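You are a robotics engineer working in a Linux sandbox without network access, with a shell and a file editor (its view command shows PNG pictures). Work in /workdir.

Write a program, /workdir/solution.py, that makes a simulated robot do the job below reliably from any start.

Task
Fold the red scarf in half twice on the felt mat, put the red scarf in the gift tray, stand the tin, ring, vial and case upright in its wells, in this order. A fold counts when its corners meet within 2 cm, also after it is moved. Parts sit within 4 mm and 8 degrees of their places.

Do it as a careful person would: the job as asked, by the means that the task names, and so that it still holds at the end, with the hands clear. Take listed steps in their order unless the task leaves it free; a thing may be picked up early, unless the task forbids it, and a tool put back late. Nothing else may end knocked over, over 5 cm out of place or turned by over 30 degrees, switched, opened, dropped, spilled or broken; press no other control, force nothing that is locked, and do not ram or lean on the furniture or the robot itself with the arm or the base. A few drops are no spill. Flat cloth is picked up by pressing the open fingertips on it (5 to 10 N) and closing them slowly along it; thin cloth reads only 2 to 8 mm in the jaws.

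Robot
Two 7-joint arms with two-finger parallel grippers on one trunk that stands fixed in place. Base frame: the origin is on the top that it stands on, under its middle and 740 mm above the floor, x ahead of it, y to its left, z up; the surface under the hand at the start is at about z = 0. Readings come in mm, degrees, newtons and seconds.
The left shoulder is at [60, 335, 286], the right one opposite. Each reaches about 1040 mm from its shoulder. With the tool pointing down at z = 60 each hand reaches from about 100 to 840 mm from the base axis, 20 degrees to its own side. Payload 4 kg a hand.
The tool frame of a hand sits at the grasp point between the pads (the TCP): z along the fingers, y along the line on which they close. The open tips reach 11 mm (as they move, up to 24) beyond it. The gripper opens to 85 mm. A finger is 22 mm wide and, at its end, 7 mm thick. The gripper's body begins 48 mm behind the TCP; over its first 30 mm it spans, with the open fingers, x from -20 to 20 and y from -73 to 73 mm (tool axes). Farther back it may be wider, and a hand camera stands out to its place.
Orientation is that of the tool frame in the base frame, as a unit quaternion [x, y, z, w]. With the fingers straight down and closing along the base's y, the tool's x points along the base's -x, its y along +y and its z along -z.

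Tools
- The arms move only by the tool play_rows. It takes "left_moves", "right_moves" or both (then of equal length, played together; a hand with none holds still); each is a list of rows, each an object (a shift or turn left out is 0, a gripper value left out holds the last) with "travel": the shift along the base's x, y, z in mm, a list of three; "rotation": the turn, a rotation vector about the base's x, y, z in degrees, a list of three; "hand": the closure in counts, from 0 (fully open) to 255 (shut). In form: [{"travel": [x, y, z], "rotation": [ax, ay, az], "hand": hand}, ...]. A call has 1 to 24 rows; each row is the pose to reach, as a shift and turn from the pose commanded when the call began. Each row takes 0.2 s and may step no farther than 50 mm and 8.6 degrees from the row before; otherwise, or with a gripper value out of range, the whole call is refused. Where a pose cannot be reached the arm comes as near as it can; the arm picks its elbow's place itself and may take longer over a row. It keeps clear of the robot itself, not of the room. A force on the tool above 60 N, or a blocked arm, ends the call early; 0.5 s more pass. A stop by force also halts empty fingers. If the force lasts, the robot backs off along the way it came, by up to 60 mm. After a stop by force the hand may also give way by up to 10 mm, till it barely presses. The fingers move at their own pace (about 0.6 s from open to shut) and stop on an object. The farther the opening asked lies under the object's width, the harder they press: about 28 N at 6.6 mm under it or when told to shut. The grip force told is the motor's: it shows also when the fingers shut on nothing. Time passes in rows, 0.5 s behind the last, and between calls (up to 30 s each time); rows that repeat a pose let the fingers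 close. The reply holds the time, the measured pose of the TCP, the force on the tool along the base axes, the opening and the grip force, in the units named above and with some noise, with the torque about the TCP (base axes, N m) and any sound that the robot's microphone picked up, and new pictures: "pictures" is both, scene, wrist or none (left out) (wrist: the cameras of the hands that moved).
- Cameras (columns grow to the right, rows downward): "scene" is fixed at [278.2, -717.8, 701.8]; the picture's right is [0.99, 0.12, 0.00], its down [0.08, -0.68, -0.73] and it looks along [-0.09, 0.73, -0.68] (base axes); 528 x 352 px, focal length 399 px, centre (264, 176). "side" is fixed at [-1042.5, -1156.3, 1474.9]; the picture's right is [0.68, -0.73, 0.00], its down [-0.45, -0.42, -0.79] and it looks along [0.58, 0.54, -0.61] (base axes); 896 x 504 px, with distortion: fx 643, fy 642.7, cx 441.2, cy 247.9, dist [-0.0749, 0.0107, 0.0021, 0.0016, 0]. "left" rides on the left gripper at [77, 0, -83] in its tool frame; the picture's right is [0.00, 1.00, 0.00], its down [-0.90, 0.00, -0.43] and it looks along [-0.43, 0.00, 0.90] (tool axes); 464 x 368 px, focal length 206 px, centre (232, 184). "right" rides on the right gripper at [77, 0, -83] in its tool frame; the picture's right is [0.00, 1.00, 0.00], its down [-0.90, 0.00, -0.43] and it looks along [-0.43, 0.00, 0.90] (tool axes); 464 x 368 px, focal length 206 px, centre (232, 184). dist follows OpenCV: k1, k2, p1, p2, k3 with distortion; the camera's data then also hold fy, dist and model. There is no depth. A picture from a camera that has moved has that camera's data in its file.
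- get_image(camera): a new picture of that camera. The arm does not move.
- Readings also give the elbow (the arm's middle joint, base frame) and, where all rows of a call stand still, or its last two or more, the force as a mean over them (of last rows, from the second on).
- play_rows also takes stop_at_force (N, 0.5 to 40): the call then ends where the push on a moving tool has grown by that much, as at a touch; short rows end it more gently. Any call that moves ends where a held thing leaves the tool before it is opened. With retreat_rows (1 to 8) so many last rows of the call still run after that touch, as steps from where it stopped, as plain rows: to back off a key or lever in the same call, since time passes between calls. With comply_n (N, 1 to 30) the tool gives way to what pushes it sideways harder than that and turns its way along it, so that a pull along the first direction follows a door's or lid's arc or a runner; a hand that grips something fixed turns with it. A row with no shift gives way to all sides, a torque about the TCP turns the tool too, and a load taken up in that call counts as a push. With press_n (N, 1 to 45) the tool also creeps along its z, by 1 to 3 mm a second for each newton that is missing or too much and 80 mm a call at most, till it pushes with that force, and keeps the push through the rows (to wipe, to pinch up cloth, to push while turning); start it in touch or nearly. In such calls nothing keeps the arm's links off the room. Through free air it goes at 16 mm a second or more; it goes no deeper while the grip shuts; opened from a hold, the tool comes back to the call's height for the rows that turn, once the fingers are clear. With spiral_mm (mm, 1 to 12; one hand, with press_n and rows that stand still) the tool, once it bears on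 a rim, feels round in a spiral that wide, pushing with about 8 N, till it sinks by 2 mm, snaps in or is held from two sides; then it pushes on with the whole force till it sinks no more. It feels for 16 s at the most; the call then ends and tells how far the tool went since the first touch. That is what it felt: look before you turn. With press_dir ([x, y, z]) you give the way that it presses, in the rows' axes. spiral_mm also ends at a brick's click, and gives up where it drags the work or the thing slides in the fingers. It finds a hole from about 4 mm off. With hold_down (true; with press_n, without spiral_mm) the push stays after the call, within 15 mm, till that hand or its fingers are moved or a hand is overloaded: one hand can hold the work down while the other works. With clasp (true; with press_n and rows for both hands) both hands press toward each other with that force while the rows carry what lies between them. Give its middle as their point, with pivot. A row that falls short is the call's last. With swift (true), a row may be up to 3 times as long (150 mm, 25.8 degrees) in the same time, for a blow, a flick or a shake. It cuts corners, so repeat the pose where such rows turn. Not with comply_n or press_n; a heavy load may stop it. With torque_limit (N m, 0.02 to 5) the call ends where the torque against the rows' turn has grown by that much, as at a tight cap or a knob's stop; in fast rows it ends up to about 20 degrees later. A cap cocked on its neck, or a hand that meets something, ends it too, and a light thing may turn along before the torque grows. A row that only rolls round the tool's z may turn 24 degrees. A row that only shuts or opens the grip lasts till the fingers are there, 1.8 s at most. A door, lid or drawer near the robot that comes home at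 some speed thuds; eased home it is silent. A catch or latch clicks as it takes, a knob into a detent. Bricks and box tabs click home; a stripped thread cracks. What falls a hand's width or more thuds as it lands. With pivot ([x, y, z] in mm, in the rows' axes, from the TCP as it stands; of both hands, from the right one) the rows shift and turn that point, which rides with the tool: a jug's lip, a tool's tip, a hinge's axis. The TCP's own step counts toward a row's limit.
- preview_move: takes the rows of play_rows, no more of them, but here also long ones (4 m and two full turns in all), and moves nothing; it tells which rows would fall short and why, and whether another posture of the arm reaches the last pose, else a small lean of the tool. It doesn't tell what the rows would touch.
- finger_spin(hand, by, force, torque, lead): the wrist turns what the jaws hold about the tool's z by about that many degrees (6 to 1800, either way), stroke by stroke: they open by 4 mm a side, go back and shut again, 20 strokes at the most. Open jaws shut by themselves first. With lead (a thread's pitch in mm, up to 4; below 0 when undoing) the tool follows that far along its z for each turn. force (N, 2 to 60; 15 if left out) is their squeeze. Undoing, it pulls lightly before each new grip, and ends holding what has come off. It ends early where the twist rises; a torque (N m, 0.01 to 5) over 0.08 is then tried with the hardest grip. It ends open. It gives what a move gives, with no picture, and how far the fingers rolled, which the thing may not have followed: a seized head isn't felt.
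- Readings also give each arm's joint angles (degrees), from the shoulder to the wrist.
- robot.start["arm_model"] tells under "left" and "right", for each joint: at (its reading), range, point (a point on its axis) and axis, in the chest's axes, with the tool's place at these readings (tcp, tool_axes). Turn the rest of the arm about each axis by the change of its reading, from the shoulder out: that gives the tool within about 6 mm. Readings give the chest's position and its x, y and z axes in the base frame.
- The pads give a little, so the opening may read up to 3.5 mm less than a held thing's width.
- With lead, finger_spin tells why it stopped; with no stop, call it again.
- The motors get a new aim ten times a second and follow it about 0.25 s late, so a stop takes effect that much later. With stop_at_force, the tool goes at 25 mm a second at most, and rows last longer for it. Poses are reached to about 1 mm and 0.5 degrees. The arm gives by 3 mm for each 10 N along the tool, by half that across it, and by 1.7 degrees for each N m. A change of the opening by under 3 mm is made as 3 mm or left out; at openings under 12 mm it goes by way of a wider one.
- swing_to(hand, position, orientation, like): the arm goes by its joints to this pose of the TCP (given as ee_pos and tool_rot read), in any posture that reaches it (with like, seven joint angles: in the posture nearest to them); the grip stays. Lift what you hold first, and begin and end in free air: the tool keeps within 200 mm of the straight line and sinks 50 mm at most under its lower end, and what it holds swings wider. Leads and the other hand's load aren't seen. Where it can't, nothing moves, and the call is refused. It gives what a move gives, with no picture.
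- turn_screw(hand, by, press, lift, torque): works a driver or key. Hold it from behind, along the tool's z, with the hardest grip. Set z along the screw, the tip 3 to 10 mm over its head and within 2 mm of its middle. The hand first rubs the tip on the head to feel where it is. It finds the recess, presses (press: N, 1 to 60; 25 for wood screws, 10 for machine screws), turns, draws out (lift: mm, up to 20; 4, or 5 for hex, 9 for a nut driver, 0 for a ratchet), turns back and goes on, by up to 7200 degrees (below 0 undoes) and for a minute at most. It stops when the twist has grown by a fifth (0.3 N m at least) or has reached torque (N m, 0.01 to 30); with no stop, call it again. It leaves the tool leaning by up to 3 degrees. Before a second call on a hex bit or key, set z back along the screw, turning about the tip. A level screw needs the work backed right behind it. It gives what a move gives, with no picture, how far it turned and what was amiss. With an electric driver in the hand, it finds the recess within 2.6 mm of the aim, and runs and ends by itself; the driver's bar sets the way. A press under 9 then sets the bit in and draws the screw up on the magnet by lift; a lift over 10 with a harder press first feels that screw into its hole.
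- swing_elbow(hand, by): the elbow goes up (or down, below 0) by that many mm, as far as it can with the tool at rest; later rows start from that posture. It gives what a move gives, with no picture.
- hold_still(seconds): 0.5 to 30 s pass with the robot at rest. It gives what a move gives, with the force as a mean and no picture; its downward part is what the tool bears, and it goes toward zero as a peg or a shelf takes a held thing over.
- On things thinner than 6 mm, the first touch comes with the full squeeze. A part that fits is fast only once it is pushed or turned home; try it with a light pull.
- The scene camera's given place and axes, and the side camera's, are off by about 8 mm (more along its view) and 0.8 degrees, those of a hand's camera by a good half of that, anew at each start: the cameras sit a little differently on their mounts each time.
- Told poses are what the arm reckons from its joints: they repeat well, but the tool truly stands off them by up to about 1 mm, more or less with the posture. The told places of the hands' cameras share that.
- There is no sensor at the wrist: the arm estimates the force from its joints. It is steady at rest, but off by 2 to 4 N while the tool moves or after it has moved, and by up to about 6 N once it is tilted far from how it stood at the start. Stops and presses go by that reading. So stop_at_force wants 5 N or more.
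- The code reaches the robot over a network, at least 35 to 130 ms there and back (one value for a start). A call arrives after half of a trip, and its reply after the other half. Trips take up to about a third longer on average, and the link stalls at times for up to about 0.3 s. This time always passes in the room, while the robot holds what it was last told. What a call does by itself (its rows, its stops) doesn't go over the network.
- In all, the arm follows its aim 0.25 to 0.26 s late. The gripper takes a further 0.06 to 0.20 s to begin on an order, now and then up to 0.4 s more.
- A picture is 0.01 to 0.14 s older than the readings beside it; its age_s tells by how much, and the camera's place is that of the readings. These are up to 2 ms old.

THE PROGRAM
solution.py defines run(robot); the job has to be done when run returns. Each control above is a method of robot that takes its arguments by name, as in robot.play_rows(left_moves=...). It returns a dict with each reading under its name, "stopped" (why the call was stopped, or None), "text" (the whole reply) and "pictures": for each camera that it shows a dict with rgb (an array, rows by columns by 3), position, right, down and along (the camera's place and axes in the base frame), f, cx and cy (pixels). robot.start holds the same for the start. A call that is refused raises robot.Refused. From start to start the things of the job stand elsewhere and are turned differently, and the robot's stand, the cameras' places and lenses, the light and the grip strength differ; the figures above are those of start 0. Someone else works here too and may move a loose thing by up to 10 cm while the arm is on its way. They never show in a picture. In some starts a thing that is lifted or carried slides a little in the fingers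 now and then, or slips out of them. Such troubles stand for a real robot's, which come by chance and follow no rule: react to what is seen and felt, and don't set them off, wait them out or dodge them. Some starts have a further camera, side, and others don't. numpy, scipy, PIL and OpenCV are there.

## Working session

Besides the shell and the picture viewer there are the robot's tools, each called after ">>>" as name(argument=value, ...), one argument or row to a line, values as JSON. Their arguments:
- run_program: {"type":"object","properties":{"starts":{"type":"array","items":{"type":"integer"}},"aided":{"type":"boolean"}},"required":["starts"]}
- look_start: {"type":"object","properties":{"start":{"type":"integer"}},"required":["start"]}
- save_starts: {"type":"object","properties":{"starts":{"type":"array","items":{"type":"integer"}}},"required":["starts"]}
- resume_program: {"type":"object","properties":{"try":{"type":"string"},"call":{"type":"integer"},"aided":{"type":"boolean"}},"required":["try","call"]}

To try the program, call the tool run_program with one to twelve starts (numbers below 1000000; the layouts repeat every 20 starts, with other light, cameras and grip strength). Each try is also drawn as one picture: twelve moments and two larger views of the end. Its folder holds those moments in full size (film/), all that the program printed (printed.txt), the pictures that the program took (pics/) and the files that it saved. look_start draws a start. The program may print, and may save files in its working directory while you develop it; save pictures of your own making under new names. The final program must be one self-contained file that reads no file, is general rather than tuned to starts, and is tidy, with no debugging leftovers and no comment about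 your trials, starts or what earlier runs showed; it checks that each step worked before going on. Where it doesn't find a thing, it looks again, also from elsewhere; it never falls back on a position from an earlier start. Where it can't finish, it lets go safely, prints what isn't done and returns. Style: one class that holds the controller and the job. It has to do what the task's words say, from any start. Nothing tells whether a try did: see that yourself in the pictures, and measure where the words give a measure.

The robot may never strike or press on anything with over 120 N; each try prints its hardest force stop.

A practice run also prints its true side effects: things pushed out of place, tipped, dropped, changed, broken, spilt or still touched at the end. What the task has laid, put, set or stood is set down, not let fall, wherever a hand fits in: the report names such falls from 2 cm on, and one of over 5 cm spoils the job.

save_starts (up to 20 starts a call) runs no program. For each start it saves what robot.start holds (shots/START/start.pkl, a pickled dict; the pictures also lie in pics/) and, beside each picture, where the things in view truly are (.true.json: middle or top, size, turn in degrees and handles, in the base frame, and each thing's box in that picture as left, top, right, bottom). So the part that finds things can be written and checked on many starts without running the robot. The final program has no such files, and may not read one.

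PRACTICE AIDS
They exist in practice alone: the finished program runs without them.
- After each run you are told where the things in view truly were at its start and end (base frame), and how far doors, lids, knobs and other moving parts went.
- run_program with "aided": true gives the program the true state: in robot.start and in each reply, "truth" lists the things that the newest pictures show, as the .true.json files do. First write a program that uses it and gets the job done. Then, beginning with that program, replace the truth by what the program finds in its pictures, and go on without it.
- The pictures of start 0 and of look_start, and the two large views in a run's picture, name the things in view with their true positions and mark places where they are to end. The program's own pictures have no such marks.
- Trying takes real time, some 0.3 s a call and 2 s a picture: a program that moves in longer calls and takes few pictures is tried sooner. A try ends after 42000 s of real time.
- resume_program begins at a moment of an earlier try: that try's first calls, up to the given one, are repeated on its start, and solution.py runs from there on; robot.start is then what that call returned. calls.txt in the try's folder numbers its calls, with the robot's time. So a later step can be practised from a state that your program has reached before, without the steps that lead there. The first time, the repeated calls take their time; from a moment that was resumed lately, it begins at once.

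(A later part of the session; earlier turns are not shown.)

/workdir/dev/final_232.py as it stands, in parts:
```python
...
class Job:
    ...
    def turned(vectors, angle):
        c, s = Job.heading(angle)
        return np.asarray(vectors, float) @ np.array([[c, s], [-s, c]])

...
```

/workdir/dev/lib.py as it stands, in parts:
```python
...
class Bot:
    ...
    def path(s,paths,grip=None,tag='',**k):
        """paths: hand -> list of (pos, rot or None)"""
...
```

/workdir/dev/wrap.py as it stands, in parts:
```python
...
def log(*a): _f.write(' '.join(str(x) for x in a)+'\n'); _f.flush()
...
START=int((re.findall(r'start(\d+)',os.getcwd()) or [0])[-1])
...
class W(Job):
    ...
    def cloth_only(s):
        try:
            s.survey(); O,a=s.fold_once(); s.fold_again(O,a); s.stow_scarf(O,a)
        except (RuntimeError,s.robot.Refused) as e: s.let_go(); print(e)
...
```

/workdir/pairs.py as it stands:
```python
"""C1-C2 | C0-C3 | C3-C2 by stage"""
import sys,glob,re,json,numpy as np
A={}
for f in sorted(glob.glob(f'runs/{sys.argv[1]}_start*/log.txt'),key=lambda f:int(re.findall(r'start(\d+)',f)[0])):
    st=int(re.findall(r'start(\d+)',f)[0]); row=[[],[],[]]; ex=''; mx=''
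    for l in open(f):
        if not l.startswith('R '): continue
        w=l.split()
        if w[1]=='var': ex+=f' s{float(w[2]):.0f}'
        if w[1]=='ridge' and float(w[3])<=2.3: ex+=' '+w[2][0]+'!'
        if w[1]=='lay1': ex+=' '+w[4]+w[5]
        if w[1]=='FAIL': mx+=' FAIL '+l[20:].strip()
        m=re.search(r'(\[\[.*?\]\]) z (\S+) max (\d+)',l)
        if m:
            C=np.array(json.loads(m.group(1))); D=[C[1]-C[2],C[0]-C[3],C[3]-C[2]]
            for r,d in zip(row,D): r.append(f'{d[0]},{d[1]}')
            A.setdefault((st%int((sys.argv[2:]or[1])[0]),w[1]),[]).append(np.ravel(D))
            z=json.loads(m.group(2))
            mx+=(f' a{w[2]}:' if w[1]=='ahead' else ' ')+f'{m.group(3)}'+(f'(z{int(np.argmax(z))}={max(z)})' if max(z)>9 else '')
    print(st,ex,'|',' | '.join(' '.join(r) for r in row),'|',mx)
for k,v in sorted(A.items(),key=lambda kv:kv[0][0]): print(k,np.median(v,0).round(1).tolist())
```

View /tmp/t.png

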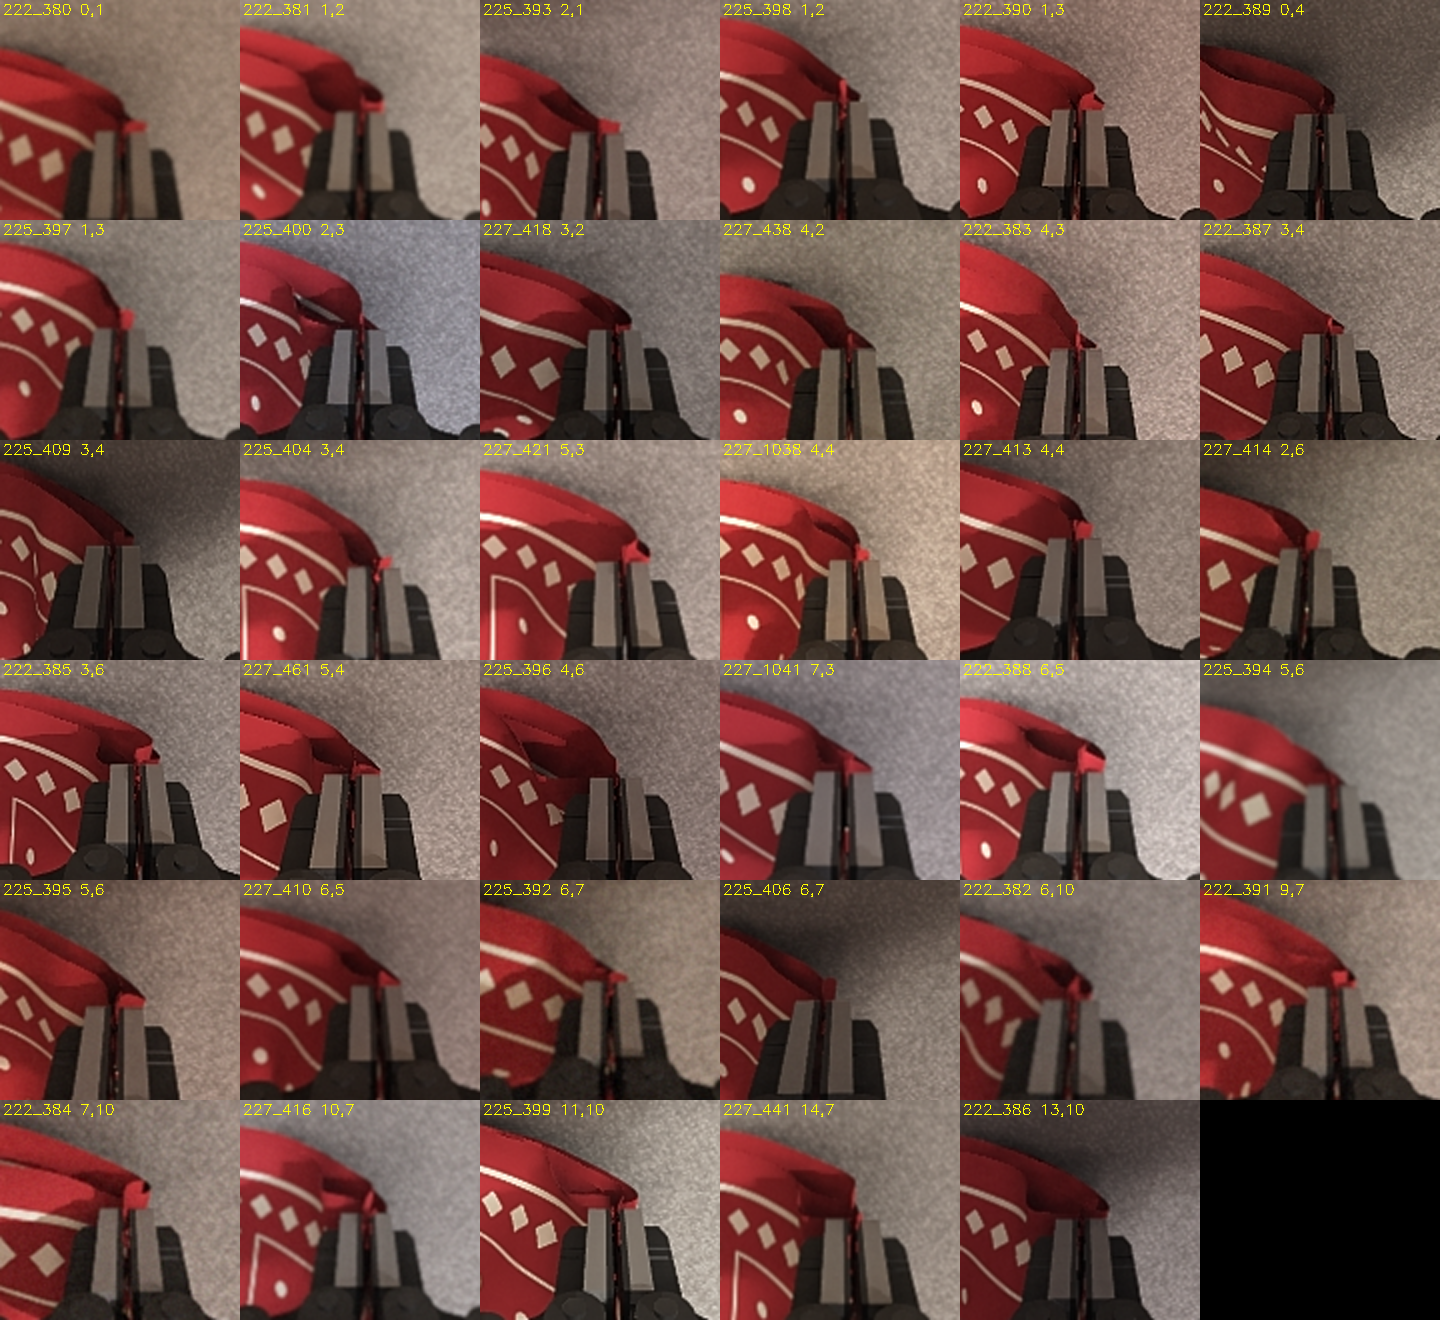

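```bash
cd /workdir; cat > dev/exp35.py <<'E'
from wrap import *
import wrap
V=(START//20)%4
A,B,C=[(1,1,1),(1,0,0),(0,1,0),(0,0,1)][V]
class T(W):
    def crease_ends(s,crease,angle):
        r=super().crease_ends(crease,angle)
        if B: r['right']=r['right']+s.turned([0,-6],angle)
        return r
    def abreast(s,st):
        h=s.held
        if C and st[0][1]>100 or C and len(st)>3: s.held=h-6
        try: return super().abreast(st)
        finally: s.held=h
if A: core.DEPTHS=(38.0,48.0,56.0)
log('R variant',A,B,C)
E
cat > solution.py <<'E'
import sys; sys.path.insert(0,'/workdir/dev')
from exp35 import *
def run(robot): T(robot).cloth_only()
E
```

```text
(no output)
```

>>> run_program(
  starts=[561,567,577,581,587,597,601,607,617,621,627,637],
  aided=true,
)

```text
start 561: the program ran to its end; ended at 183 s after 89 calls; force stops 0; side effects: none; picture: runs/233_start561/film.png
truly, at the start (base frame, mm): red scarf middle [400.0, 353.0, 3.0], its own corners [[220.0, 533.0, 3.0], [220.0, 173.0, 3.0], [580.0, 173.0, 3.0], [580.0, 533.0, 3.0]], 100% lying open; felt mat top [460.0, 373.0, 3.0], turned 90.0 degrees; gift tray top [292.0, -37.0, 4.0], turned 90.0 degrees; hair pin tin middle [217.0, -318.0, 13.0], turned 50.0 degrees; wooden scarf ring middle [302.0, -301.0, 13.0], turned -33.0 degrees; glitter vial middle [503.0, -315.0, 21.0], turned 85.0 degrees; brooch case middle [396.0, -309.0, 15.0], turned -169.0 degrees; gift tray middle [292.0, -77.0, 15.0], turned -90.0 degrees; small wicker basket middle [566.0, -109.0, 20.0], turned -74.0 degrees; bare hair stick middle [232.0, -446.0, 22.0], turned -90.0 degrees
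truly, at the end (base frame, mm): red scarf middle [304.0, -35.0, 11.0], its own corners [[389.0, -122.0, 12.0], [374.0, -123.0, 6.0], [379.0, -130.0, 8.0], [382.0, -126.0, 9.0]], 22% lying open; felt mat top [460.0, 373.0, 3.0], turned 90.0 degrees; gift tray top [292.0, -37.0, 4.0], turned 90.0 degrees; hair pin tin middle [217.0, -318.0, 13.0], turned 50.0 degrees; wooden scarf ring middle [302.0, -301.0, 13.0], turned -33.0 degrees; glitter vial middle [503.0, -315.0, 21.0], turned 85.0 degrees; brooch case middle [396.0, -309.0, 15.0], turned -169.0 degrees; gift tray middle [292.0, -77.0, 15.0], turned -90.0 degrees; small wicker basket middle [566.0, -109.0, 20.0], turned -74.0 degrees; bare hair stick middle [232.0, -446.0, 22.0], turned -90.0 degrees; folded teal t-shirt middle [345.0, 768.0, 31.0], turned -89.0 degrees; folded teal t-shirt middle [355.0, 772.0, 10.0], turned -91.0 degrees; bare hair stick middle [232.0, -484.0, 22.0], turned -90.0 degrees; stick rest middle [210.0, -485.0, 11.0], turned -90.0 degrees

start 567: the program ran to its end; ended at 182 s after 89 calls; force stops 0; side effects: none; picture: runs/233_start567/film.png
truly, at the start (base frame, mm): red scarf middle [400.0, 353.0, 3.0], its own corners [[220.0, 533.0, 3.0], [220.0, 173.0, 3.0], [580.0, 173.0, 3.0], [580.0, 533.0, 3.0]], 100% lying open; felt mat top [460.0, 373.0, 3.0], turned 90.0 degrees; gift tray top [292.0, -37.0, 4.0], turned 90.0 degrees; hair pin tin middle [210.0, -329.0, 13.0], turned -32.0 degrees; wooden scarf ring middle [321.0, -326.0, 13.0], turned -25.0 degrees; glitter vial middle [134.0, -225.0, 21.0], turned 160.0 degrees; brooch case middle [548.0, -322.0, 15.0], turned -35.0 degrees; small wicker basket middle [529.0, -102.0, 20.0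], turned -93.0 degrees; gift tray middle [292.0, -77.0, 15.0], turned -90.0 degrees; bare hair stick middle [232.0, -446.0, 22.0], turned -90.0 degrees; bare hair stick middle [232.0, -484.0, 22.0], turned -90.0 degrees; stick rest middle [210.0, -485.0, 11.0], turned -90.0 degrees; bare hair stick middle [232.0, -522.0, 22.0], turned -90.0 degrees; hair stick pattern card middle [619.0, -645.0, 133.0], turned -90.0 degrees
truly, at the end (base frame, mm): red scarf middle [302.0, -28.0, 8.0], its own corners [[393.0, -110.0, 6.0], [385.0, -106.0, 4.0], [384.0, -112.0, 5.0], [393.0, -107.0, 6.0]], 22% lying open; felt mat top [460.0, 373.0, 3.0], turned 90.0 degrees; gift tray top [292.0, -37.0, 4.0], turned 90.0 degrees; hair pin tin middle [210.0, -329.0, 13.0], turned -32.0 degrees; wooden scarf ring middle [321.0, -326.0, 13.0], turned -25.0 degrees; glitter vial middle [134.0, -225.0, 21.0], turned 160.0 degrees; brooch case middle [548.0, -322.0, 15.0], turned -35.0 degrees; gift tray middle [292.0, -77.0, 15.0], turned -90.0 degrees; small wicker basket middle [529.0, -102.0, 20.0], turned -93.0 degrees; folded teal t-shirt middle [345.0, 768.0, 31.0], turned -89.0 degrees; bare hair stick middle [232.0, -446.0, 22.0], turned -90.0 degrees; folded teal t-shirt middle [355.0, 772.0, 10.0], turned -91.0 degrees; bare hair stick middle [232.0, -484.0, 22.0], turned -90.0 degrees; stick rest middle [210.0, -485.0, 11.0], turned -90.0 degrees

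start 577: the program ran to its end; ended at 184 s after 90 calls; force stops 0; side effects: none; picture: runs/233_start577/film.png
truly, at the start (base frame, mm): red scarf middle [400.0, 353.0, 3.0], its own corners [[220.0, 533.0, 3.0], [220.0, 173.0, 3.0], [580.0, 173.0, 3.0], [580.0, 533.0, 3.0]], 100% lying open; felt mat top [460.0, 373.0, 3.0], turned 90.0 degrees; gift tray top [292.0, -37.0, 4.0], turned 90.0 degrees; hair pin tin middle [339.0, -333.0, 13.0], turned 129.0 degrees; wooden scarf ring middle [109.0, -187.0, 13.0], turned 130.0 degrees; glitter vial middle [527.0, -282.0, 21.0], turned -107.0 degrees; brooch case middle [194.0, -327.0, 15.0], turned -143.0 degrees; small wicker basket middle [516.0, -85.0, 20.0], turned -87.0 degrees; gift tray middle [292.0, -77.0, 15.0], turned -90.0 degrees; bare hair stick middle [232.0, -446.0, 22.0], turned -90.0 degrees; bare hair stick middle [232.0, -484.0, 22.0], turned -90.0 degrees
truly, at the end (base frame, mm): red scarf middle [293.0, -34.0, 9.0], its own corners [[371.0, -125.0, 7.0], [370.0, -119.0, 4.0], [366.0, -130.0, 4.0], [368.0, -122.0, 6.0]], 21% lying open; felt mat top [460.0, 373.0, 3.0], turned 90.0 degrees; gift tray top [292.0, -37.0, 4.0], turned 90.0 degrees; hair pin tin middle [339.0, -333.0, 13.0], turned 129.0 degrees; wooden scarf ring middle [109.0, -187.0, 13.0], turned 130.0 degrees; glitter vial middle [527.0, -282.0, 21.0], turned -107.0 degrees; brooch case middle [194.0, -327.0, 15.0], turned -143.0 degrees; gift tray middle [292.0, -77.0, 15.0], turned -90.0 degrees; small wicker basket middle [516.0, -85.0, 20.0], turned -87.0 degrees; bare hair stick middle [232.0, -446.0, 22.0], turned -90.0 degrees; folded teal t-shirt middle [345.0, 768.0, 31.0],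 turned -89.0 degrees; bare hair stick middle [232.0, -484.0, 22.0], turned -90.0 degrees; folded teal t-shirt middle [355.0, 772.0, 10.0], turned -91.0 degrees; stick rest middle [210.0, -485.0, 11.0], turned -90.0 degrees; bare hair stick middle [232.0, -522.0, 22.0], turned -90.0 degrees

start 581: the program ran to its end; ended at 178 s after 89 calls; force stops 0; side effects: none; picture: runs/233_start581/film.png
truly, at the start (base frame, mm): red scarf middle [400.0, 353.0, 3.0], its own corners [[220.0, 533.0, 3.0], [220.0, 173.0, 3.0], [580.0, 173.0, 3.0], [580.0, 533.0, 3.0]], 100% lying open; felt mat top [460.0, 373.0, 3.0], turned 90.0 degrees; gift tray top [292.0, -37.0, 4.0], turned 90.0 degrees; hair pin tin middle [217.0, -318.0, 13.0], turned 50.0 degrees; wooden scarf ring middle [302.0, -301.0, 13.0], turned -33.0 degrees; glitter vial middle [503.0, -315.0, 21.0], turned 85.0 degrees; brooch case middle [396.0, -309.0, 15.0], turned -169.0 degrees; small wicker basket middle [566.0, -109.0, 20.0], turned -74.0 degrees; gift tray middle [292.0, -77.0, 15.0], turned -90.0 degrees; bare hair stick middle [232.0, -446.0, 22.0], turned -90.0 degrees
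truly, at the end (base frame, mm): red scarf middle [301.0, -33.0, 9.0], its own corners [[387.0, -119.0, 5.0], [384.0, -109.0, 4.0], [376.0, -121.0, 4.0], [386.0, -116.0, 4.0]], 22% lying open; felt mat top [460.0, 373.0, 3.0], turned 90.0 degrees; gift tray top [292.0, -37.0, 4.0], turned 90.0 degrees; hair pin tin middle [217.0, -318.0, 13.0], turned 50.0 degrees; wooden scarf ring middle [302.0, -301.0, 13.0], turned -33.0 degrees; glitter vial middle [503.0, -315.0, 21.0], turned 85.0 degrees; brooch case middle [396.0, -309.0, 15.0], turned -169.0 degrees; gift tray middle [292.0, -77.0, 15.0], turned -90.0 degrees; small wicker basket middle [566.0, -109.0, 20.0], turned -74.0 degrees; bare hair stick middle [232.0, -446.0, 22.0], turned -90.0 degrees; folded teal t-shirt middle [345.0, 768.0, 31.0], turned -89.0 degrees; folded teal t-shirt middle [355.0, 772.0, 10.0], turned -91.0 degrees; bare hair stick middle [232.0, -484.0, 22.0], turned -90.0 degrees; stick rest middle [210.0, -485.0, 11.0], turned -90.0 degrees

start 587: the program ran to its end; ended at 190 s after 89 calls; force stops 0; side effects: none; picture: runs/233_start587/film.png
truly, at the start (base frame, mm): red scarf middle [400.0, 353.0, 3.0], its own corners [[220.0, 533.0, 3.0], [220.0, 173.0, 3.0], [580.0, 173.0, 3.0], [580.0, 533.0, 3.0]], 100% lying open; felt mat top [460.0, 373.0, 3.0], turned 90.0 degrees; gift tray top [292.0, -37.0, 4.0], turned 90.0 degrees; hair pin tin middle [210.0, -329.0, 13.0], turned -32.0 degrees; wooden scarf ring middle [321.0, -326.0, 13.0], turned -25.0 degrees; glitter vial middle [134.0, -225.0, 21.0], turned 160.0 degrees; brooch case middle [548.0, -322.0, 15.0], turned -35.0 degrees; small wicker basket middle [529.0, -102.0, 20.0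], turned -93.0 degrees; gift tray middle [292.0, -77.0, 15.0], turned -90.0 degrees; bare hair stick middle [232.0, -446.0, 22.0], turned -90.0 degrees; bare hair stick middle [232.0, -484.0, 22.0], turned -90.0 degrees; stick rest middle [210.0, -485.0, 11.0], turned -90.0 degrees; bare hair stick middle [232.0, -522.0, 22.0], turned -90.0 degrees; hair stick pattern card middle [619.0, -645.0, 133.0], turned -90.0 degrees
truly, at the end (base frame, mm): red scarf middle [293.0, -35.0, 9.0], its own corners [[378.0, -124.0, 6.0], [372.0, -117.0, 4.0], [371.0, -120.0, 5.0], [362.0, -124.0, 5.0]], 21% lying open; felt mat top [460.0, 373.0, 3.0], turned 90.0 degrees; gift tray top [292.0, -37.0, 4.0], turned 90.0 degrees; hair pin tin middle [210.0, -329.0, 13.0], turned -32.0 degrees; wooden scarf ring middle [321.0, -326.0, 13.0], turned -25.0 degrees; glitter vial middle [134.0, -225.0, 21.0], turned 160.0 degrees; brooch case middle [548.0, -322.0, 15.0], turned -35.0 degrees; gift tray middle [292.0, -77.0, 15.0], turned -90.0 degrees; small wicker basket middle [529.0, -102.0, 20.0], turned -93.0 degrees; bare hair stick middle [232.0, -446.0, 22.0], turned -90.0 degrees; folded teal t-shirt middle [345.0, 768.0, 31.0], turned -89.0 degrees; folded teal t-shirt middle [355.0, 772.0, 10.0], turned -91.0 degrees; bare hair stick middle [232.0, -484.0, 22.0], turned -90.0 degrees; stick rest middle [210.0, -485.0, 11.0], turned -90.0 degrees

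start 597: the program ran to its end; ended at 180 s after 90 calls; force stops 0; side effects: none; picture: runs/233_start597/film.png
truly, at the start (base frame, mm): red scarf middle [400.0, 353.0, 3.0], its own corners [[220.0, 533.0, 3.0], [220.0, 173.0, 3.0], [580.0, 173.0, 3.0], [580.0, 533.0, 3.0]], 100% lying open; felt mat top [460.0, 373.0, 3.0], turned 90.0 degrees; gift tray top [292.0, -38.0, 4.0], turned 90.0 degrees; hair pin tin middle [338.0, -333.0, 13.0], turned 129.0 degrees; wooden scarf ring middle [109.0, -187.0, 13.0], turned 130.0 degrees; glitter vial middle [527.0, -282.0, 21.0], turned -107.0 degrees; brooch case middle [194.0, -327.0, 15.0], turned -143.0 degrees; small wicker basket middle [516.0, -85.0, 20.0], turned -87.0 degrees; gift tray middle [292.0, -78.0, 15.0], turned -90.0 degrees; bare hair stick middle [232.0, -447.0, 22.0], turned -90.0 degrees; bare hair stick middle [232.0, -485.0, 22.0], turned -90.0 degrees
truly, at the end (base frame, mm): red scarf middle [297.0, -37.0, 9.0], its own corners [[381.0, -122.0, 4.0], [378.0, -120.0, 4.0], [374.0, -127.0, 4.0], [377.0, -123.0, 5.0]], 22% lying open; felt mat top [460.0, 373.0, 3.0], turned 90.0 degrees; gift tray top [292.0, -37.0, 4.0], turned 90.0 degrees; hair pin tin middle [338.0, -333.0, 13.0], turned 129.0 degrees; wooden scarf ring middle [109.0, -187.0, 13.0], turned 130.0 degrees; glitter vial middle [527.0, -282.0, 21.0], turned -107.0 degrees; brooch case middle [194.0, -327.0, 15.0], turned -143.0 degrees; gift tray middle [292.0, -77.0, 15.0], turned -90.0 degrees; small wicker basket middle [516.0, -85.0, 20.0], turned -87.0 degrees; bare hair stick middle [232.0, -447.0, 22.0], turned -90.0 degrees; folded teal t-shirt middle [345.0, 768.0, 31.0],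 turned -89.0 degrees; folded teal t-shirt middle [355.0, 772.0, 10.0], turned -91.0 degrees; bare hair stick middle [232.0, -485.0, 22.0], turned -90.0 degrees; stick rest middle [210.0, -485.0, 11.0], turned -90.0 degrees

start 601: the program ran to its end; ended at 195 s after 94 calls; force stops 0; side effects: none; picture: runs/233_start601/film.png
truly, at the start (base frame, mm): red scarf middle [400.0, 353.0, 3.0], its own corners [[220.0, 533.0, 3.0], [220.0, 173.0, 3.0], [580.0, 173.0, 3.0], [580.0, 533.0, 3.0]], 100% lying open; felt mat top [460.0, 373.0, 3.0], turned 90.0 degrees; gift tray top [292.0, -37.0, 4.0], turned 90.0 degrees; hair pin tin middle [217.0, -318.0, 13.0], turned 50.0 degrees; wooden scarf ring middle [302.0, -301.0, 13.0], turned -33.0 degrees; glitter vial middle [503.0, -315.0, 21.0], turned 85.0 degrees; brooch case middle [396.0, -309.0, 15.0], turned -169.0 degrees; small wicker basket middle [566.0, -109.0, 20.0], turned -74.0 degrees; gift tray middle [292.0, -77.0, 15.0], turned -90.0 degrees; bare hair stick middle [232.0, -446.0, 22.0], turned -90.0 degrees; bare hair stick middle [232.0, -484.0, 22.0], turned -90.0 degrees; stick rest middle [210.0, -485.0, 11.0], turned -90.0 degrees
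truly, at the end (base frame, mm): red scarf middle [286.0, -28.0, 9.0], its own corners [[367.0, -111.0, 8.0], [368.0, -110.0, 4.0], [365.0, -116.0, 5.0], [367.0, -108.0, 5.0]], 20% lying open; felt mat top [460.0, 373.0, 3.0], turned 90.0 degrees; gift tray top [292.0, -37.0, 4.0], turned 90.0 degrees; hair pin tin middle [217.0, -318.0, 13.0], turned 50.0 degrees; wooden scarf ring middle [302.0, -301.0, 13.0], turned -33.0 degrees; glitter vial middle [503.0, -315.0, 21.0], turned 85.0 degrees; brooch case middle [396.0, -309.0, 15.0], turned -169.0 degrees; gift tray middle [292.0, -77.0, 15.0], turned -90.0 degrees; small wicker basket middle [566.0, -109.0, 20.0], turned -74.0 degrees; bare hair stick middle [232.0, -446.0, 22.0], turned -90.0 degrees; folded teal t-shirt middle [345.0, 768.0, 31.0], turned -89.0 degrees; folded teal t-shirt middle [355.0, 772.0, 10.0], turned -91.0 degrees; bare hair stick middle [232.0, -484.0, 22.0], turned -90.0 degrees; stick rest middle [210.0, -485.0, 11.0], turned -90.0 degrees

start 607: the program ran to its end; ended at 186 s after 90 calls; force stops 0; side effects: none; picture: runs/233_start607/film.png
truly, at the start (base frame, mm): red scarf middle [400.0, 353.0, 3.0], its own corners [[220.0, 533.0, 3.0], [220.0, 173.0, 3.0], [580.0, 173.0, 3.0], [580.0, 533.0, 3.0]], 100% lying open; felt mat top [460.0, 373.0, 3.0], turned 90.0 degrees; gift tray top [292.0, -37.0, 4.0], turned 90.0 degrees; hair pin tin middle [210.0, -329.0, 13.0], turned -32.0 degrees; wooden scarf ring middle [321.0, -326.0, 13.0], turned -25.0 degrees; glitter vial middle [134.0, -225.0, 21.0], turned 160.0 degrees; brooch case middle [548.0, -322.0, 15.0], turned -35.0 degrees; small wicker basket middle [529.0, -102.0, 20.0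], turned -93.0 degrees; gift tray middle [292.0, -77.0, 15.0], turned -90.0 degrees; bare hair stick middle [232.0, -446.0, 22.0], turned -90.0 degrees; bare hair stick middle [232.0, -484.0, 22.0], turned -90.0 degrees; stick rest middle [210.0, -485.0, 11.0], turned -90.0 degrees; bare hair stick middle [232.0, -522.0, 22.0], turned -90.0 degrees; hair stick pattern card middle [619.0, -645.0, 133.0], turned -90.0 degrees
truly, at the end (base frame, mm): red scarf middle [288.0, -30.0, 8.0], its own corners [[373.0, -112.0, 6.0], [364.0, -115.0, 4.0], [364.0, -119.0, 5.0], [368.0, -115.0, 5.0]], 21% lying open; felt mat top [460.0, 373.0, 3.0], turned 90.0 degrees; gift tray top [292.0, -37.0, 4.0], turned 90.0 degrees; hair pin tin middle [210.0, -329.0, 13.0], turned -32.0 degrees; wooden scarf ring middle [321.0, -326.0, 13.0], turned -25.0 degrees; glitter vial middle [134.0, -225.0, 21.0], turned 160.0 degrees; brooch case middle [548.0, -322.0, 15.0], turned -35.0 degrees; gift tray middle [292.0, -77.0, 15.0], turned -90.0 degrees; small wicker basket middle [529.0, -102.0, 20.0], turned -93.0 degrees; bare hair stick middle [232.0, -446.0, 22.0], turned -90.0 degrees; folded teal t-shirt middle [345.0, 768.0, 31.0], turned -89.0 degrees; folded teal t-shirt middle [355.0, 772.0, 10.0], turned -91.0 degrees; bare hair stick middle [232.0, -484.0, 22.0], turned -90.0 degrees; stick rest middle [210.0, -485.0, 11.0], turned -90.0 degrees

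start 617: the program ran to its end; ended at 198 s after 90 calls; force stops 0; side effects: none; picture: runs/233_start617/film.png
truly, at the start (base frame, mm): red scarf middle [400.0, 353.0, 3.0], its own corners [[220.0, 533.0, 3.0], [220.0, 173.0, 3.0], [580.0, 173.0, 3.0], [580.0, 533.0, 3.0]], 100% lying open; felt mat top [460.0, 373.0, 3.0], turned 90.0 degrees; gift tray top [292.0, -38.0, 4.0], turned 90.0 degrees; hair pin tin middle [338.0, -333.0, 13.0], turned 129.0 degrees; wooden scarf ring middle [109.0, -187.0, 13.0], turned 130.0 degrees; glitter vial middle [527.0, -282.0, 21.0], turned -107.0 degrees; brooch case middle [194.0, -327.0, 15.0], turned -143.0 degrees; small wicker basket middle [516.0, -85.0, 20.0], turned -87.0 degrees; gift tray middle [292.0, -78.0, 15.0], turned -90.0 degrees; bare hair stick middle [232.0, -447.0, 22.0], turned -90.0 degrees; bare hair stick middle [232.0, -485.0, 22.0], turned -90.0 degrees; stick rest middle [210.0, -485.0, 11.0], turned -90.0 degrees; bare hair stick middle [232.0, -523.0, 22.0], turned -90.0 degrees; hair stick pattern card middle [619.0, -645.0, 133.0], turned -90.0 degrees
truly, at the end (base frame, mm): red scarf middle [286.0, -29.0, 8.0], its own corners [[372.0, -111.0, 6.0], [361.0, -116.0, 4.0], [363.0, -118.0, 5.0], [366.0, -110.0, 5.0]], 20% lying open; felt mat top [460.0, 373.0, 3.0], turned 90.0 degrees; gift tray top [292.0, -37.0, 4.0], turned 90.0 degrees; hair pin tin middle [338.0, -333.0, 13.0], turned 129.0 degrees; wooden scarf ring middle [109.0, -187.0, 13.0], turned 130.0 degrees; glitter vial middle [527.0, -282.0, 21.0], turned -107.0 degrees; brooch case middle [194.0, -327.0, 15.0], turned -143.0 degrees; gift tray middle [292.0, -77.0, 15.0], turned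 -90.0 degrees; small wicker basket middle [516.0, -85.0, 20.0], turned -87.0 degrees; bare hair stick middle [232.0, -447.0, 22.0], turned -90.0 degrees; folded teal t-shirt middle [345.0, 768.0, 31.0], turned -89.0 degrees; folded teal t-shirt middle [355.0, 772.0, 10.0], turned -91.0 degrees; bare hair stick middle [232.0, -485.0, 22.0], turned -90.0 degrees; stick rest middle [210.0, -485.0, 11.0], turned -90.0 degrees

start 621: the program ran to its end; ended at 194 s after 90 calls; force stops 0; side effects: none; picture: runs/233_start621/film.png
truly, at the start (base frame, mm): red scarf middle [400.0, 353.0, 3.0], its own corners [[220.0, 533.0, 3.0], [220.0, 173.0, 3.0], [580.0, 173.0, 3.0], [580.0, 533.0, 3.0]], 100% lying open; felt mat top [460.0, 373.0, 3.0], turned 90.0 degrees; gift tray top [292.0, -38.0, 4.0], turned 90.0 degrees; hair pin tin middle [217.0, -318.0, 13.0], turned 50.0 degrees; wooden scarf ring middle [302.0, -302.0, 13.0], turned -33.0 degrees; glitter vial middle [503.0, -315.0, 21.0], turned 84.0 degrees; brooch case middle [396.0, -309.0, 15.0], turned -169.0 degrees; small wicker basket middle [566.0, -109.0, 20.0], turned -74.0 degrees; gift tray middle [292.0, -78.0, 15.0], turned -90.0 degrees; hair stick pattern card middle [619.0, -645.0, 133.0], turned -90.0 degrees; bare hair stick middle [232.0, -447.0, 22.0], turned -90.0 degrees; bare hair stick middle [232.0, -485.0, 22.0], turned -90.0 degrees; stick rest middle [210.0, -485.0, 11.0], turned -90.0 degrees; bare hair stick middle [232.0, -523.0, 22.0], turned -90.0 degrees
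truly, at the end (base frame, mm): red scarf middle [292.0, -38.0, 9.0], its own corners [[368.0, -129.0, 5.0], [370.0, -123.0, 4.0], [364.0, -131.0, 5.0], [361.0, -130.0, 5.0]], 21% lying open; felt mat top [460.0, 373.0, 3.0], turned 90.0 degrees; gift tray top [292.0, -37.0, 4.0], turned 90.0 degrees; hair pin tin middle [217.0, -318.0, 13.0], turned 50.0 degrees; wooden scarf ring middle [302.0, -302.0, 13.0], turned -33.0 degrees; glitter vial middle [503.0, -315.0, 21.0], turned 84.0 degrees; brooch case middle [396.0, -309.0, 15.0], turned -169.0 degrees; gift tray middle [292.0, -77.0, 15.0], turned -90.0 degrees; small wicker basket middle [566.0, -109.0, 20.0], turned -74.0 degrees; bare hair stick middle [232.0, -447.0, 22.0], turned -90.0 degrees; folded teal t-shirt middle [345.0, 768.0, 31.0], turned -89.0 degrees; bare hair stick middle [232.0, -485.0, 22.0], turned -90.0 degrees; folded teal t-shirt middle [355.0, 772.0, 10.0], turned -91.0 degrees; stick rest middle [210.0, -485.0, 11.0], turned -90.0 degrees; bare hair stick middle [232.0, -523.0, 22.0], turned -90.0 degrees

start 627: the program ran to its end; ended at 185 s after 90 calls; force stops 0; side effects: none; picture: runs/233_start627/film.png
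truly, at the start (base frame, mm): red scarf middle [400.0, 353.0, 3.0], its own corners [[220.0, 533.0, 3.0], [220.0, 173.0, 3.0], [580.0, 173.0, 3.0], [580.0, 533.0, 3.0]], 100% lying open; felt mat top [460.0, 373.0, 3.0], turned 90.0 degrees; gift tray top [292.0, -37.0, 4.0], turned 90.0 degrees; hair pin tin middle [210.0, -329.0, 13.0], turned -32.0 degrees; wooden scarf ring middle [321.0, -326.0, 13.0], turned -25.0 degrees; glitter vial middle [134.0, -225.0, 21.0], turned 160.0 degrees; brooch case middle [548.0, -322.0, 15.0], turned -35.0 degrees; small wicker basket middle [529.0, -102.0, 20.0], turned -93.0 degrees; gift tray middle [292.0, -77.0, 15.0], turned -90.0 degrees; bare hair stick middle [232.0, -446.0, 22.0], turned -90.0 degrees; bare hair stick middle [232.0, -484.0, 22.0], turned -90.0 degrees; stick rest middle [210.0, -485.0, 11.0], turned -90.0 degrees; bare hair stick middle [232.0, -522.0, 22.0], turned -90.0 degrees; hair stick pattern card middle [619.0, -645.0, 133.0], turned -90.0 degrees
truly, at the end (base frame, mm): red scarf middle [290.0, -34.0, 9.0], its own corners [[369.0, -125.0, 7.0], [365.0, -120.0, 4.0], [358.0, -129.0, 5.0], [362.0, -122.0, 5.0]], 21% lying open; felt mat top [460.0, 373.0, 3.0], turned 90.0 degrees; gift tray top [292.0, -37.0, 4.0], turned 90.0 degrees; hair pin tin middle [210.0, -329.0, 13.0], turned -32.0 degrees; wooden scarf ring middle [321.0, -326.0, 13.0], turned -25.0 degrees; glitter vial middle [134.0, -225.0, 21.0], turned 160.0 degrees; brooch case middle [548.0, -322.0, 15.0], turned -35.0 degrees; gift tray middle [292.0, -77.0, 15.0], turned -90.0 degrees; small wicker basket middle [529.0, -102.0, 20.0], turned -93.0 degrees; bare hair stick middle [232.0, -446.0, 22.0], turned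 -90.0 degrees; folded teal t-shirt middle [345.0, 768.0, 31.0], turned -89.0 degrees; folded teal t-shirt middle [355.0, 772.0, 10.0], turned -91.0 degrees; bare hair stick middle [232.0, -484.0, 22.0], turned -90.0 degrees; stick rest middle [210.0, -485.0, 11.0], turned -90.0 degrees; bare hair stick middle [232.0, -522.0, 22.0], turned -90.0 degrees

start 637: the program ran to its end; ended at 188 s after 89 calls; force stops 0; side effects: none; picture: runs/233_start637/film.png
truly, at the start (base frame, mm): red scarf middle [400.0, 353.0, 3.0], its own corners [[220.0, 533.0, 3.0], [220.0, 173.0, 3.0], [580.0, 173.0, 3.0], [580.0, 533.0, 3.0]], 100% lying open; felt mat top [460.0, 373.0, 3.0], turned 90.0 degrees; gift tray top [292.0, -37.0, 4.0], turned 90.0 degrees; hair pin tin middle [339.0, -333.0, 13.0], turned 129.0 degrees; wooden scarf ring middle [109.0, -187.0, 13.0], turned 130.0 degrees; glitter vial middle [527.0, -282.0, 21.0], turned -107.0 degrees; brooch case middle [194.0, -327.0, 15.0], turned -143.0 degrees; small wicker basket middle [516.0, -85.0, 20.0], turned -87.0 degrees; gift tray middle [292.0, -77.0, 15.0], turned -90.0 degrees
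truly, at the end (base frame, mm): red scarf middle [293.0, -34.0, 9.0], its own corners [[378.0, -125.0, 4.0], [377.0, -105.0, 4.0], [370.0, -116.0, 5.0], [371.0, -123.0, 5.0]], 21% lying open; felt mat top [460.0, 373.0, 3.0], turned 90.0 degrees; gift tray top [292.0, -37.0, 4.0], turned 90.0 degrees; hair pin tin middle [339.0, -333.0, 13.0], turned 129.0 degrees; wooden scarf ring middle [109.0, -187.0, 13.0], turned 130.0 degrees; glitter vial middle [527.0, -282.0, 21.0], turned -107.0 degrees; brooch case middle [194.0, -327.0, 15.0], turned -143.0 degrees; gift tray middle [292.0, -77.0, 15.0], turned -90.0 degrees; small wicker basket middle [516.0, -85.0, 20.0], turned -87.0 degrees; bare hair stick middle [232.0, -446.0, 22.0], turned -90.0 degrees; folded teal t-shirt middle [345.0, 768.0, 31.0], turned -89.0 degrees; folded teal t-shirt middle [355.0, 772.0, 10.0], turned -91.0 degrees; bare hair stick middle [232.0, -484.0, 22.0], turned -90.0 degrees; stick rest middle [210.0, -485.0, 11.0], turned -90.0 degrees
```

```bash
cd /workdir; cp dev/final_232.py solution.py; python3 pairs.py 233 | head -12; grep -h "R bay" runs/233*/log.txt
```

```text
561  s19 [-2,-1][-14,-1] | -10,0 -7,2 -8,3 -6,2 -3,4 -4,6 -5,7 | 3,2 2,0 5,2 6,2 12,4 7,3 7,4 | 12,9 6,4 8,5 8,6 4,4 4,4 3,4 |  a11:27 a2:15 21 21 20(z1=55) 16(z0=15) 16(z0=12)
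567  s22 [-2,0][-3,1] | -1,2 -2,2 -1,2 -1,2 -5,9 1,6 1,6 | -2,-7 -2,-7 0,-6 -3,-5 0,-4 0,-3 0,-3 | 12,8 6,4 7,6 10,6 6,10 9,5 9,5 |  a6:14 a2:8 9 12 13(z2=48) 16(z0=17) 10
577  s24 [-8,5][0,4] | 1,6 1,6 0,6 1,4 -6,9 4,11 4,11 | -2,-7 -3,-8 0,-6 -2,-5 1,-2 3,-2 3,-3 | 15,16 5,8 4,8 4,8 -2,4 1,7 2,8 |  a9:22 a2:9 9 9 12(z0=52) 12(z0=10) 12
581  s14 [-10,4][0,4] | 0,5 0,4 0,5 0,5 -2,14 6,12 8,12 | -6,-8 -6,-8 -4,-7 0,-8 -2,-4 2,-3 1,-3 | 11,10 7,6 8,7 8,8 14,14 8,5 10,5 |  a3:15 a-1:11 11 12 22(z2=48) 14 14
587  s22 [2,0][-7,0] | -3,2 -2,2 -4,2 -2,-1 -3,6 2,3 1,3 | 16,6 16,6 16,6 15,2 4,1 15,0 16,0 | -7,-4 -11,-8 -10,-8 -7,-6 -2,-2 -8,-4 -9,-4 |  a3:17 a-1:17 18 15 17(z3=67) 15 16
597  s24 [0,1][-5,0] | -4,1 -4,0 -4,1 0,1 -4,4 3,7 4,7 | -3,-6 -4,-6 1,-3 3,0 -1,-2 3,0 4,1 | 10,11 4,7 5,7 4,5 1,6 3,4 4,4 |  a7:17 a2:11 11 9 7(z0=51) 8 9
601  s27 [-3,4][0,4] | 1,4 1,4 1,4 2,5 -1,7 2,8 3,6 | 1,-3 2,-3 5,-1 -3,-4 0,-5 -1,-4 0,-3 | 11,17 -1,7 -1,7 2,8 7,9 2,10 2,8 |  a12:20 a3:7 7 8 12(z0=61) 9 8
607  s18 [2,0][-9,0] | -4,0 0,3 0,2 1,3 -1,4 0,3 0,4 | 5,1 6,1 9,2 3,2 12,3 5,2 5,3 | 13,11 6,6 8,6 8,6 8,3 4,4 4,4 |  a14:26(z0=10) a3:14 19 14 21(z0=61) 11 11
617  s36 [0,1][-10,1] | -5,1 -6,1 -4,1 -3,1 -2,1 -2,2 -2,2 | -4,-6 -6,-7 2,-2 5,0 2,-3 5,-2 6,-1 | 13,15 6,9 5,7 1,6 0,11 3,8 2,8 |  a8:23 a2:14 12 10 11(z1=60) 13(z0=12) 12
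621  s18 [4,-1][-4,0] | -1,1 0,2 -1,1 0,2 1,7 6,8 6,8 | 4,-2 4,-2 8,0 4,-2 1,1 7,1 7,1 | 12,10 0,0 -1,0 -2,4 -1,4 -3,1 -3,1 |  a13:18 a1:6 8 5 11(z3=64) 11 11
627  s28 [1,-2][-10,-2] | -6,-2 -3,1 -1,3 2,4 0,10 8,9 8,9 | -3,-6 -3,-6 2,-2 6,-1 2,-2 8,-2 8,-3 | 15,12 9,9 10,7 4,7 -1,8 4,7 4,7 |  a9:25 a2:14 13 13 12(z2=62) 12 12
637  s23 [-6,5][2,5] | 2,5 3,5 2,5 2,6 0,11 7,11 7,11 | -4,-8 -4,-7 3,-4 7,-4 25,13 7,-2 7,-2 | 12,1 8,-3 8,-3 5,-1 0,-2 1,-6 1,-7 |  a3:13 a-1:15 15 15 28(z3=55) 19 20
R bay [-68,99,-92,91]
R bay [-64,100,-75,107]
R bay [-73,84,-89,94]
R bay [-69,94,-81,100]
R bay [-72,84,-84,92]
R bay [-71,88,-87,91]
R bay [-72,73,-77,102]
R bay [-75,79,-79,100]
R bay [-75,78,-79,99]
R bay [-70,82,-90,91]
R bay [-74,82,-88,93]
R bay [-68,85,-85,94]
```

```bash
cd /workdir; cat > dev/exp36.py <<'E'
from wrap import *
D=6 if (START//20)%2==0 else 10
class T(W):
    def crease_ends(s,crease,angle):
        r=super().crease_ends(crease,angle)
        r['right']=r['right']+s.turned([0,-D],angle)
        return r
    def stow_scarf(s,*a):
        core.BAY=147.0-D/2-2
        try: super().stow_scarf(*a)
        finally: core.BAY=147.0
log('R variant',D)
E
cat > solution.py <<'E'
import sys; sys.path.insert(0,'/workdir/dev')
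from exp36 import *
def run(robot): T(robot).cloth_only()
E
```

```text
(no output)
```

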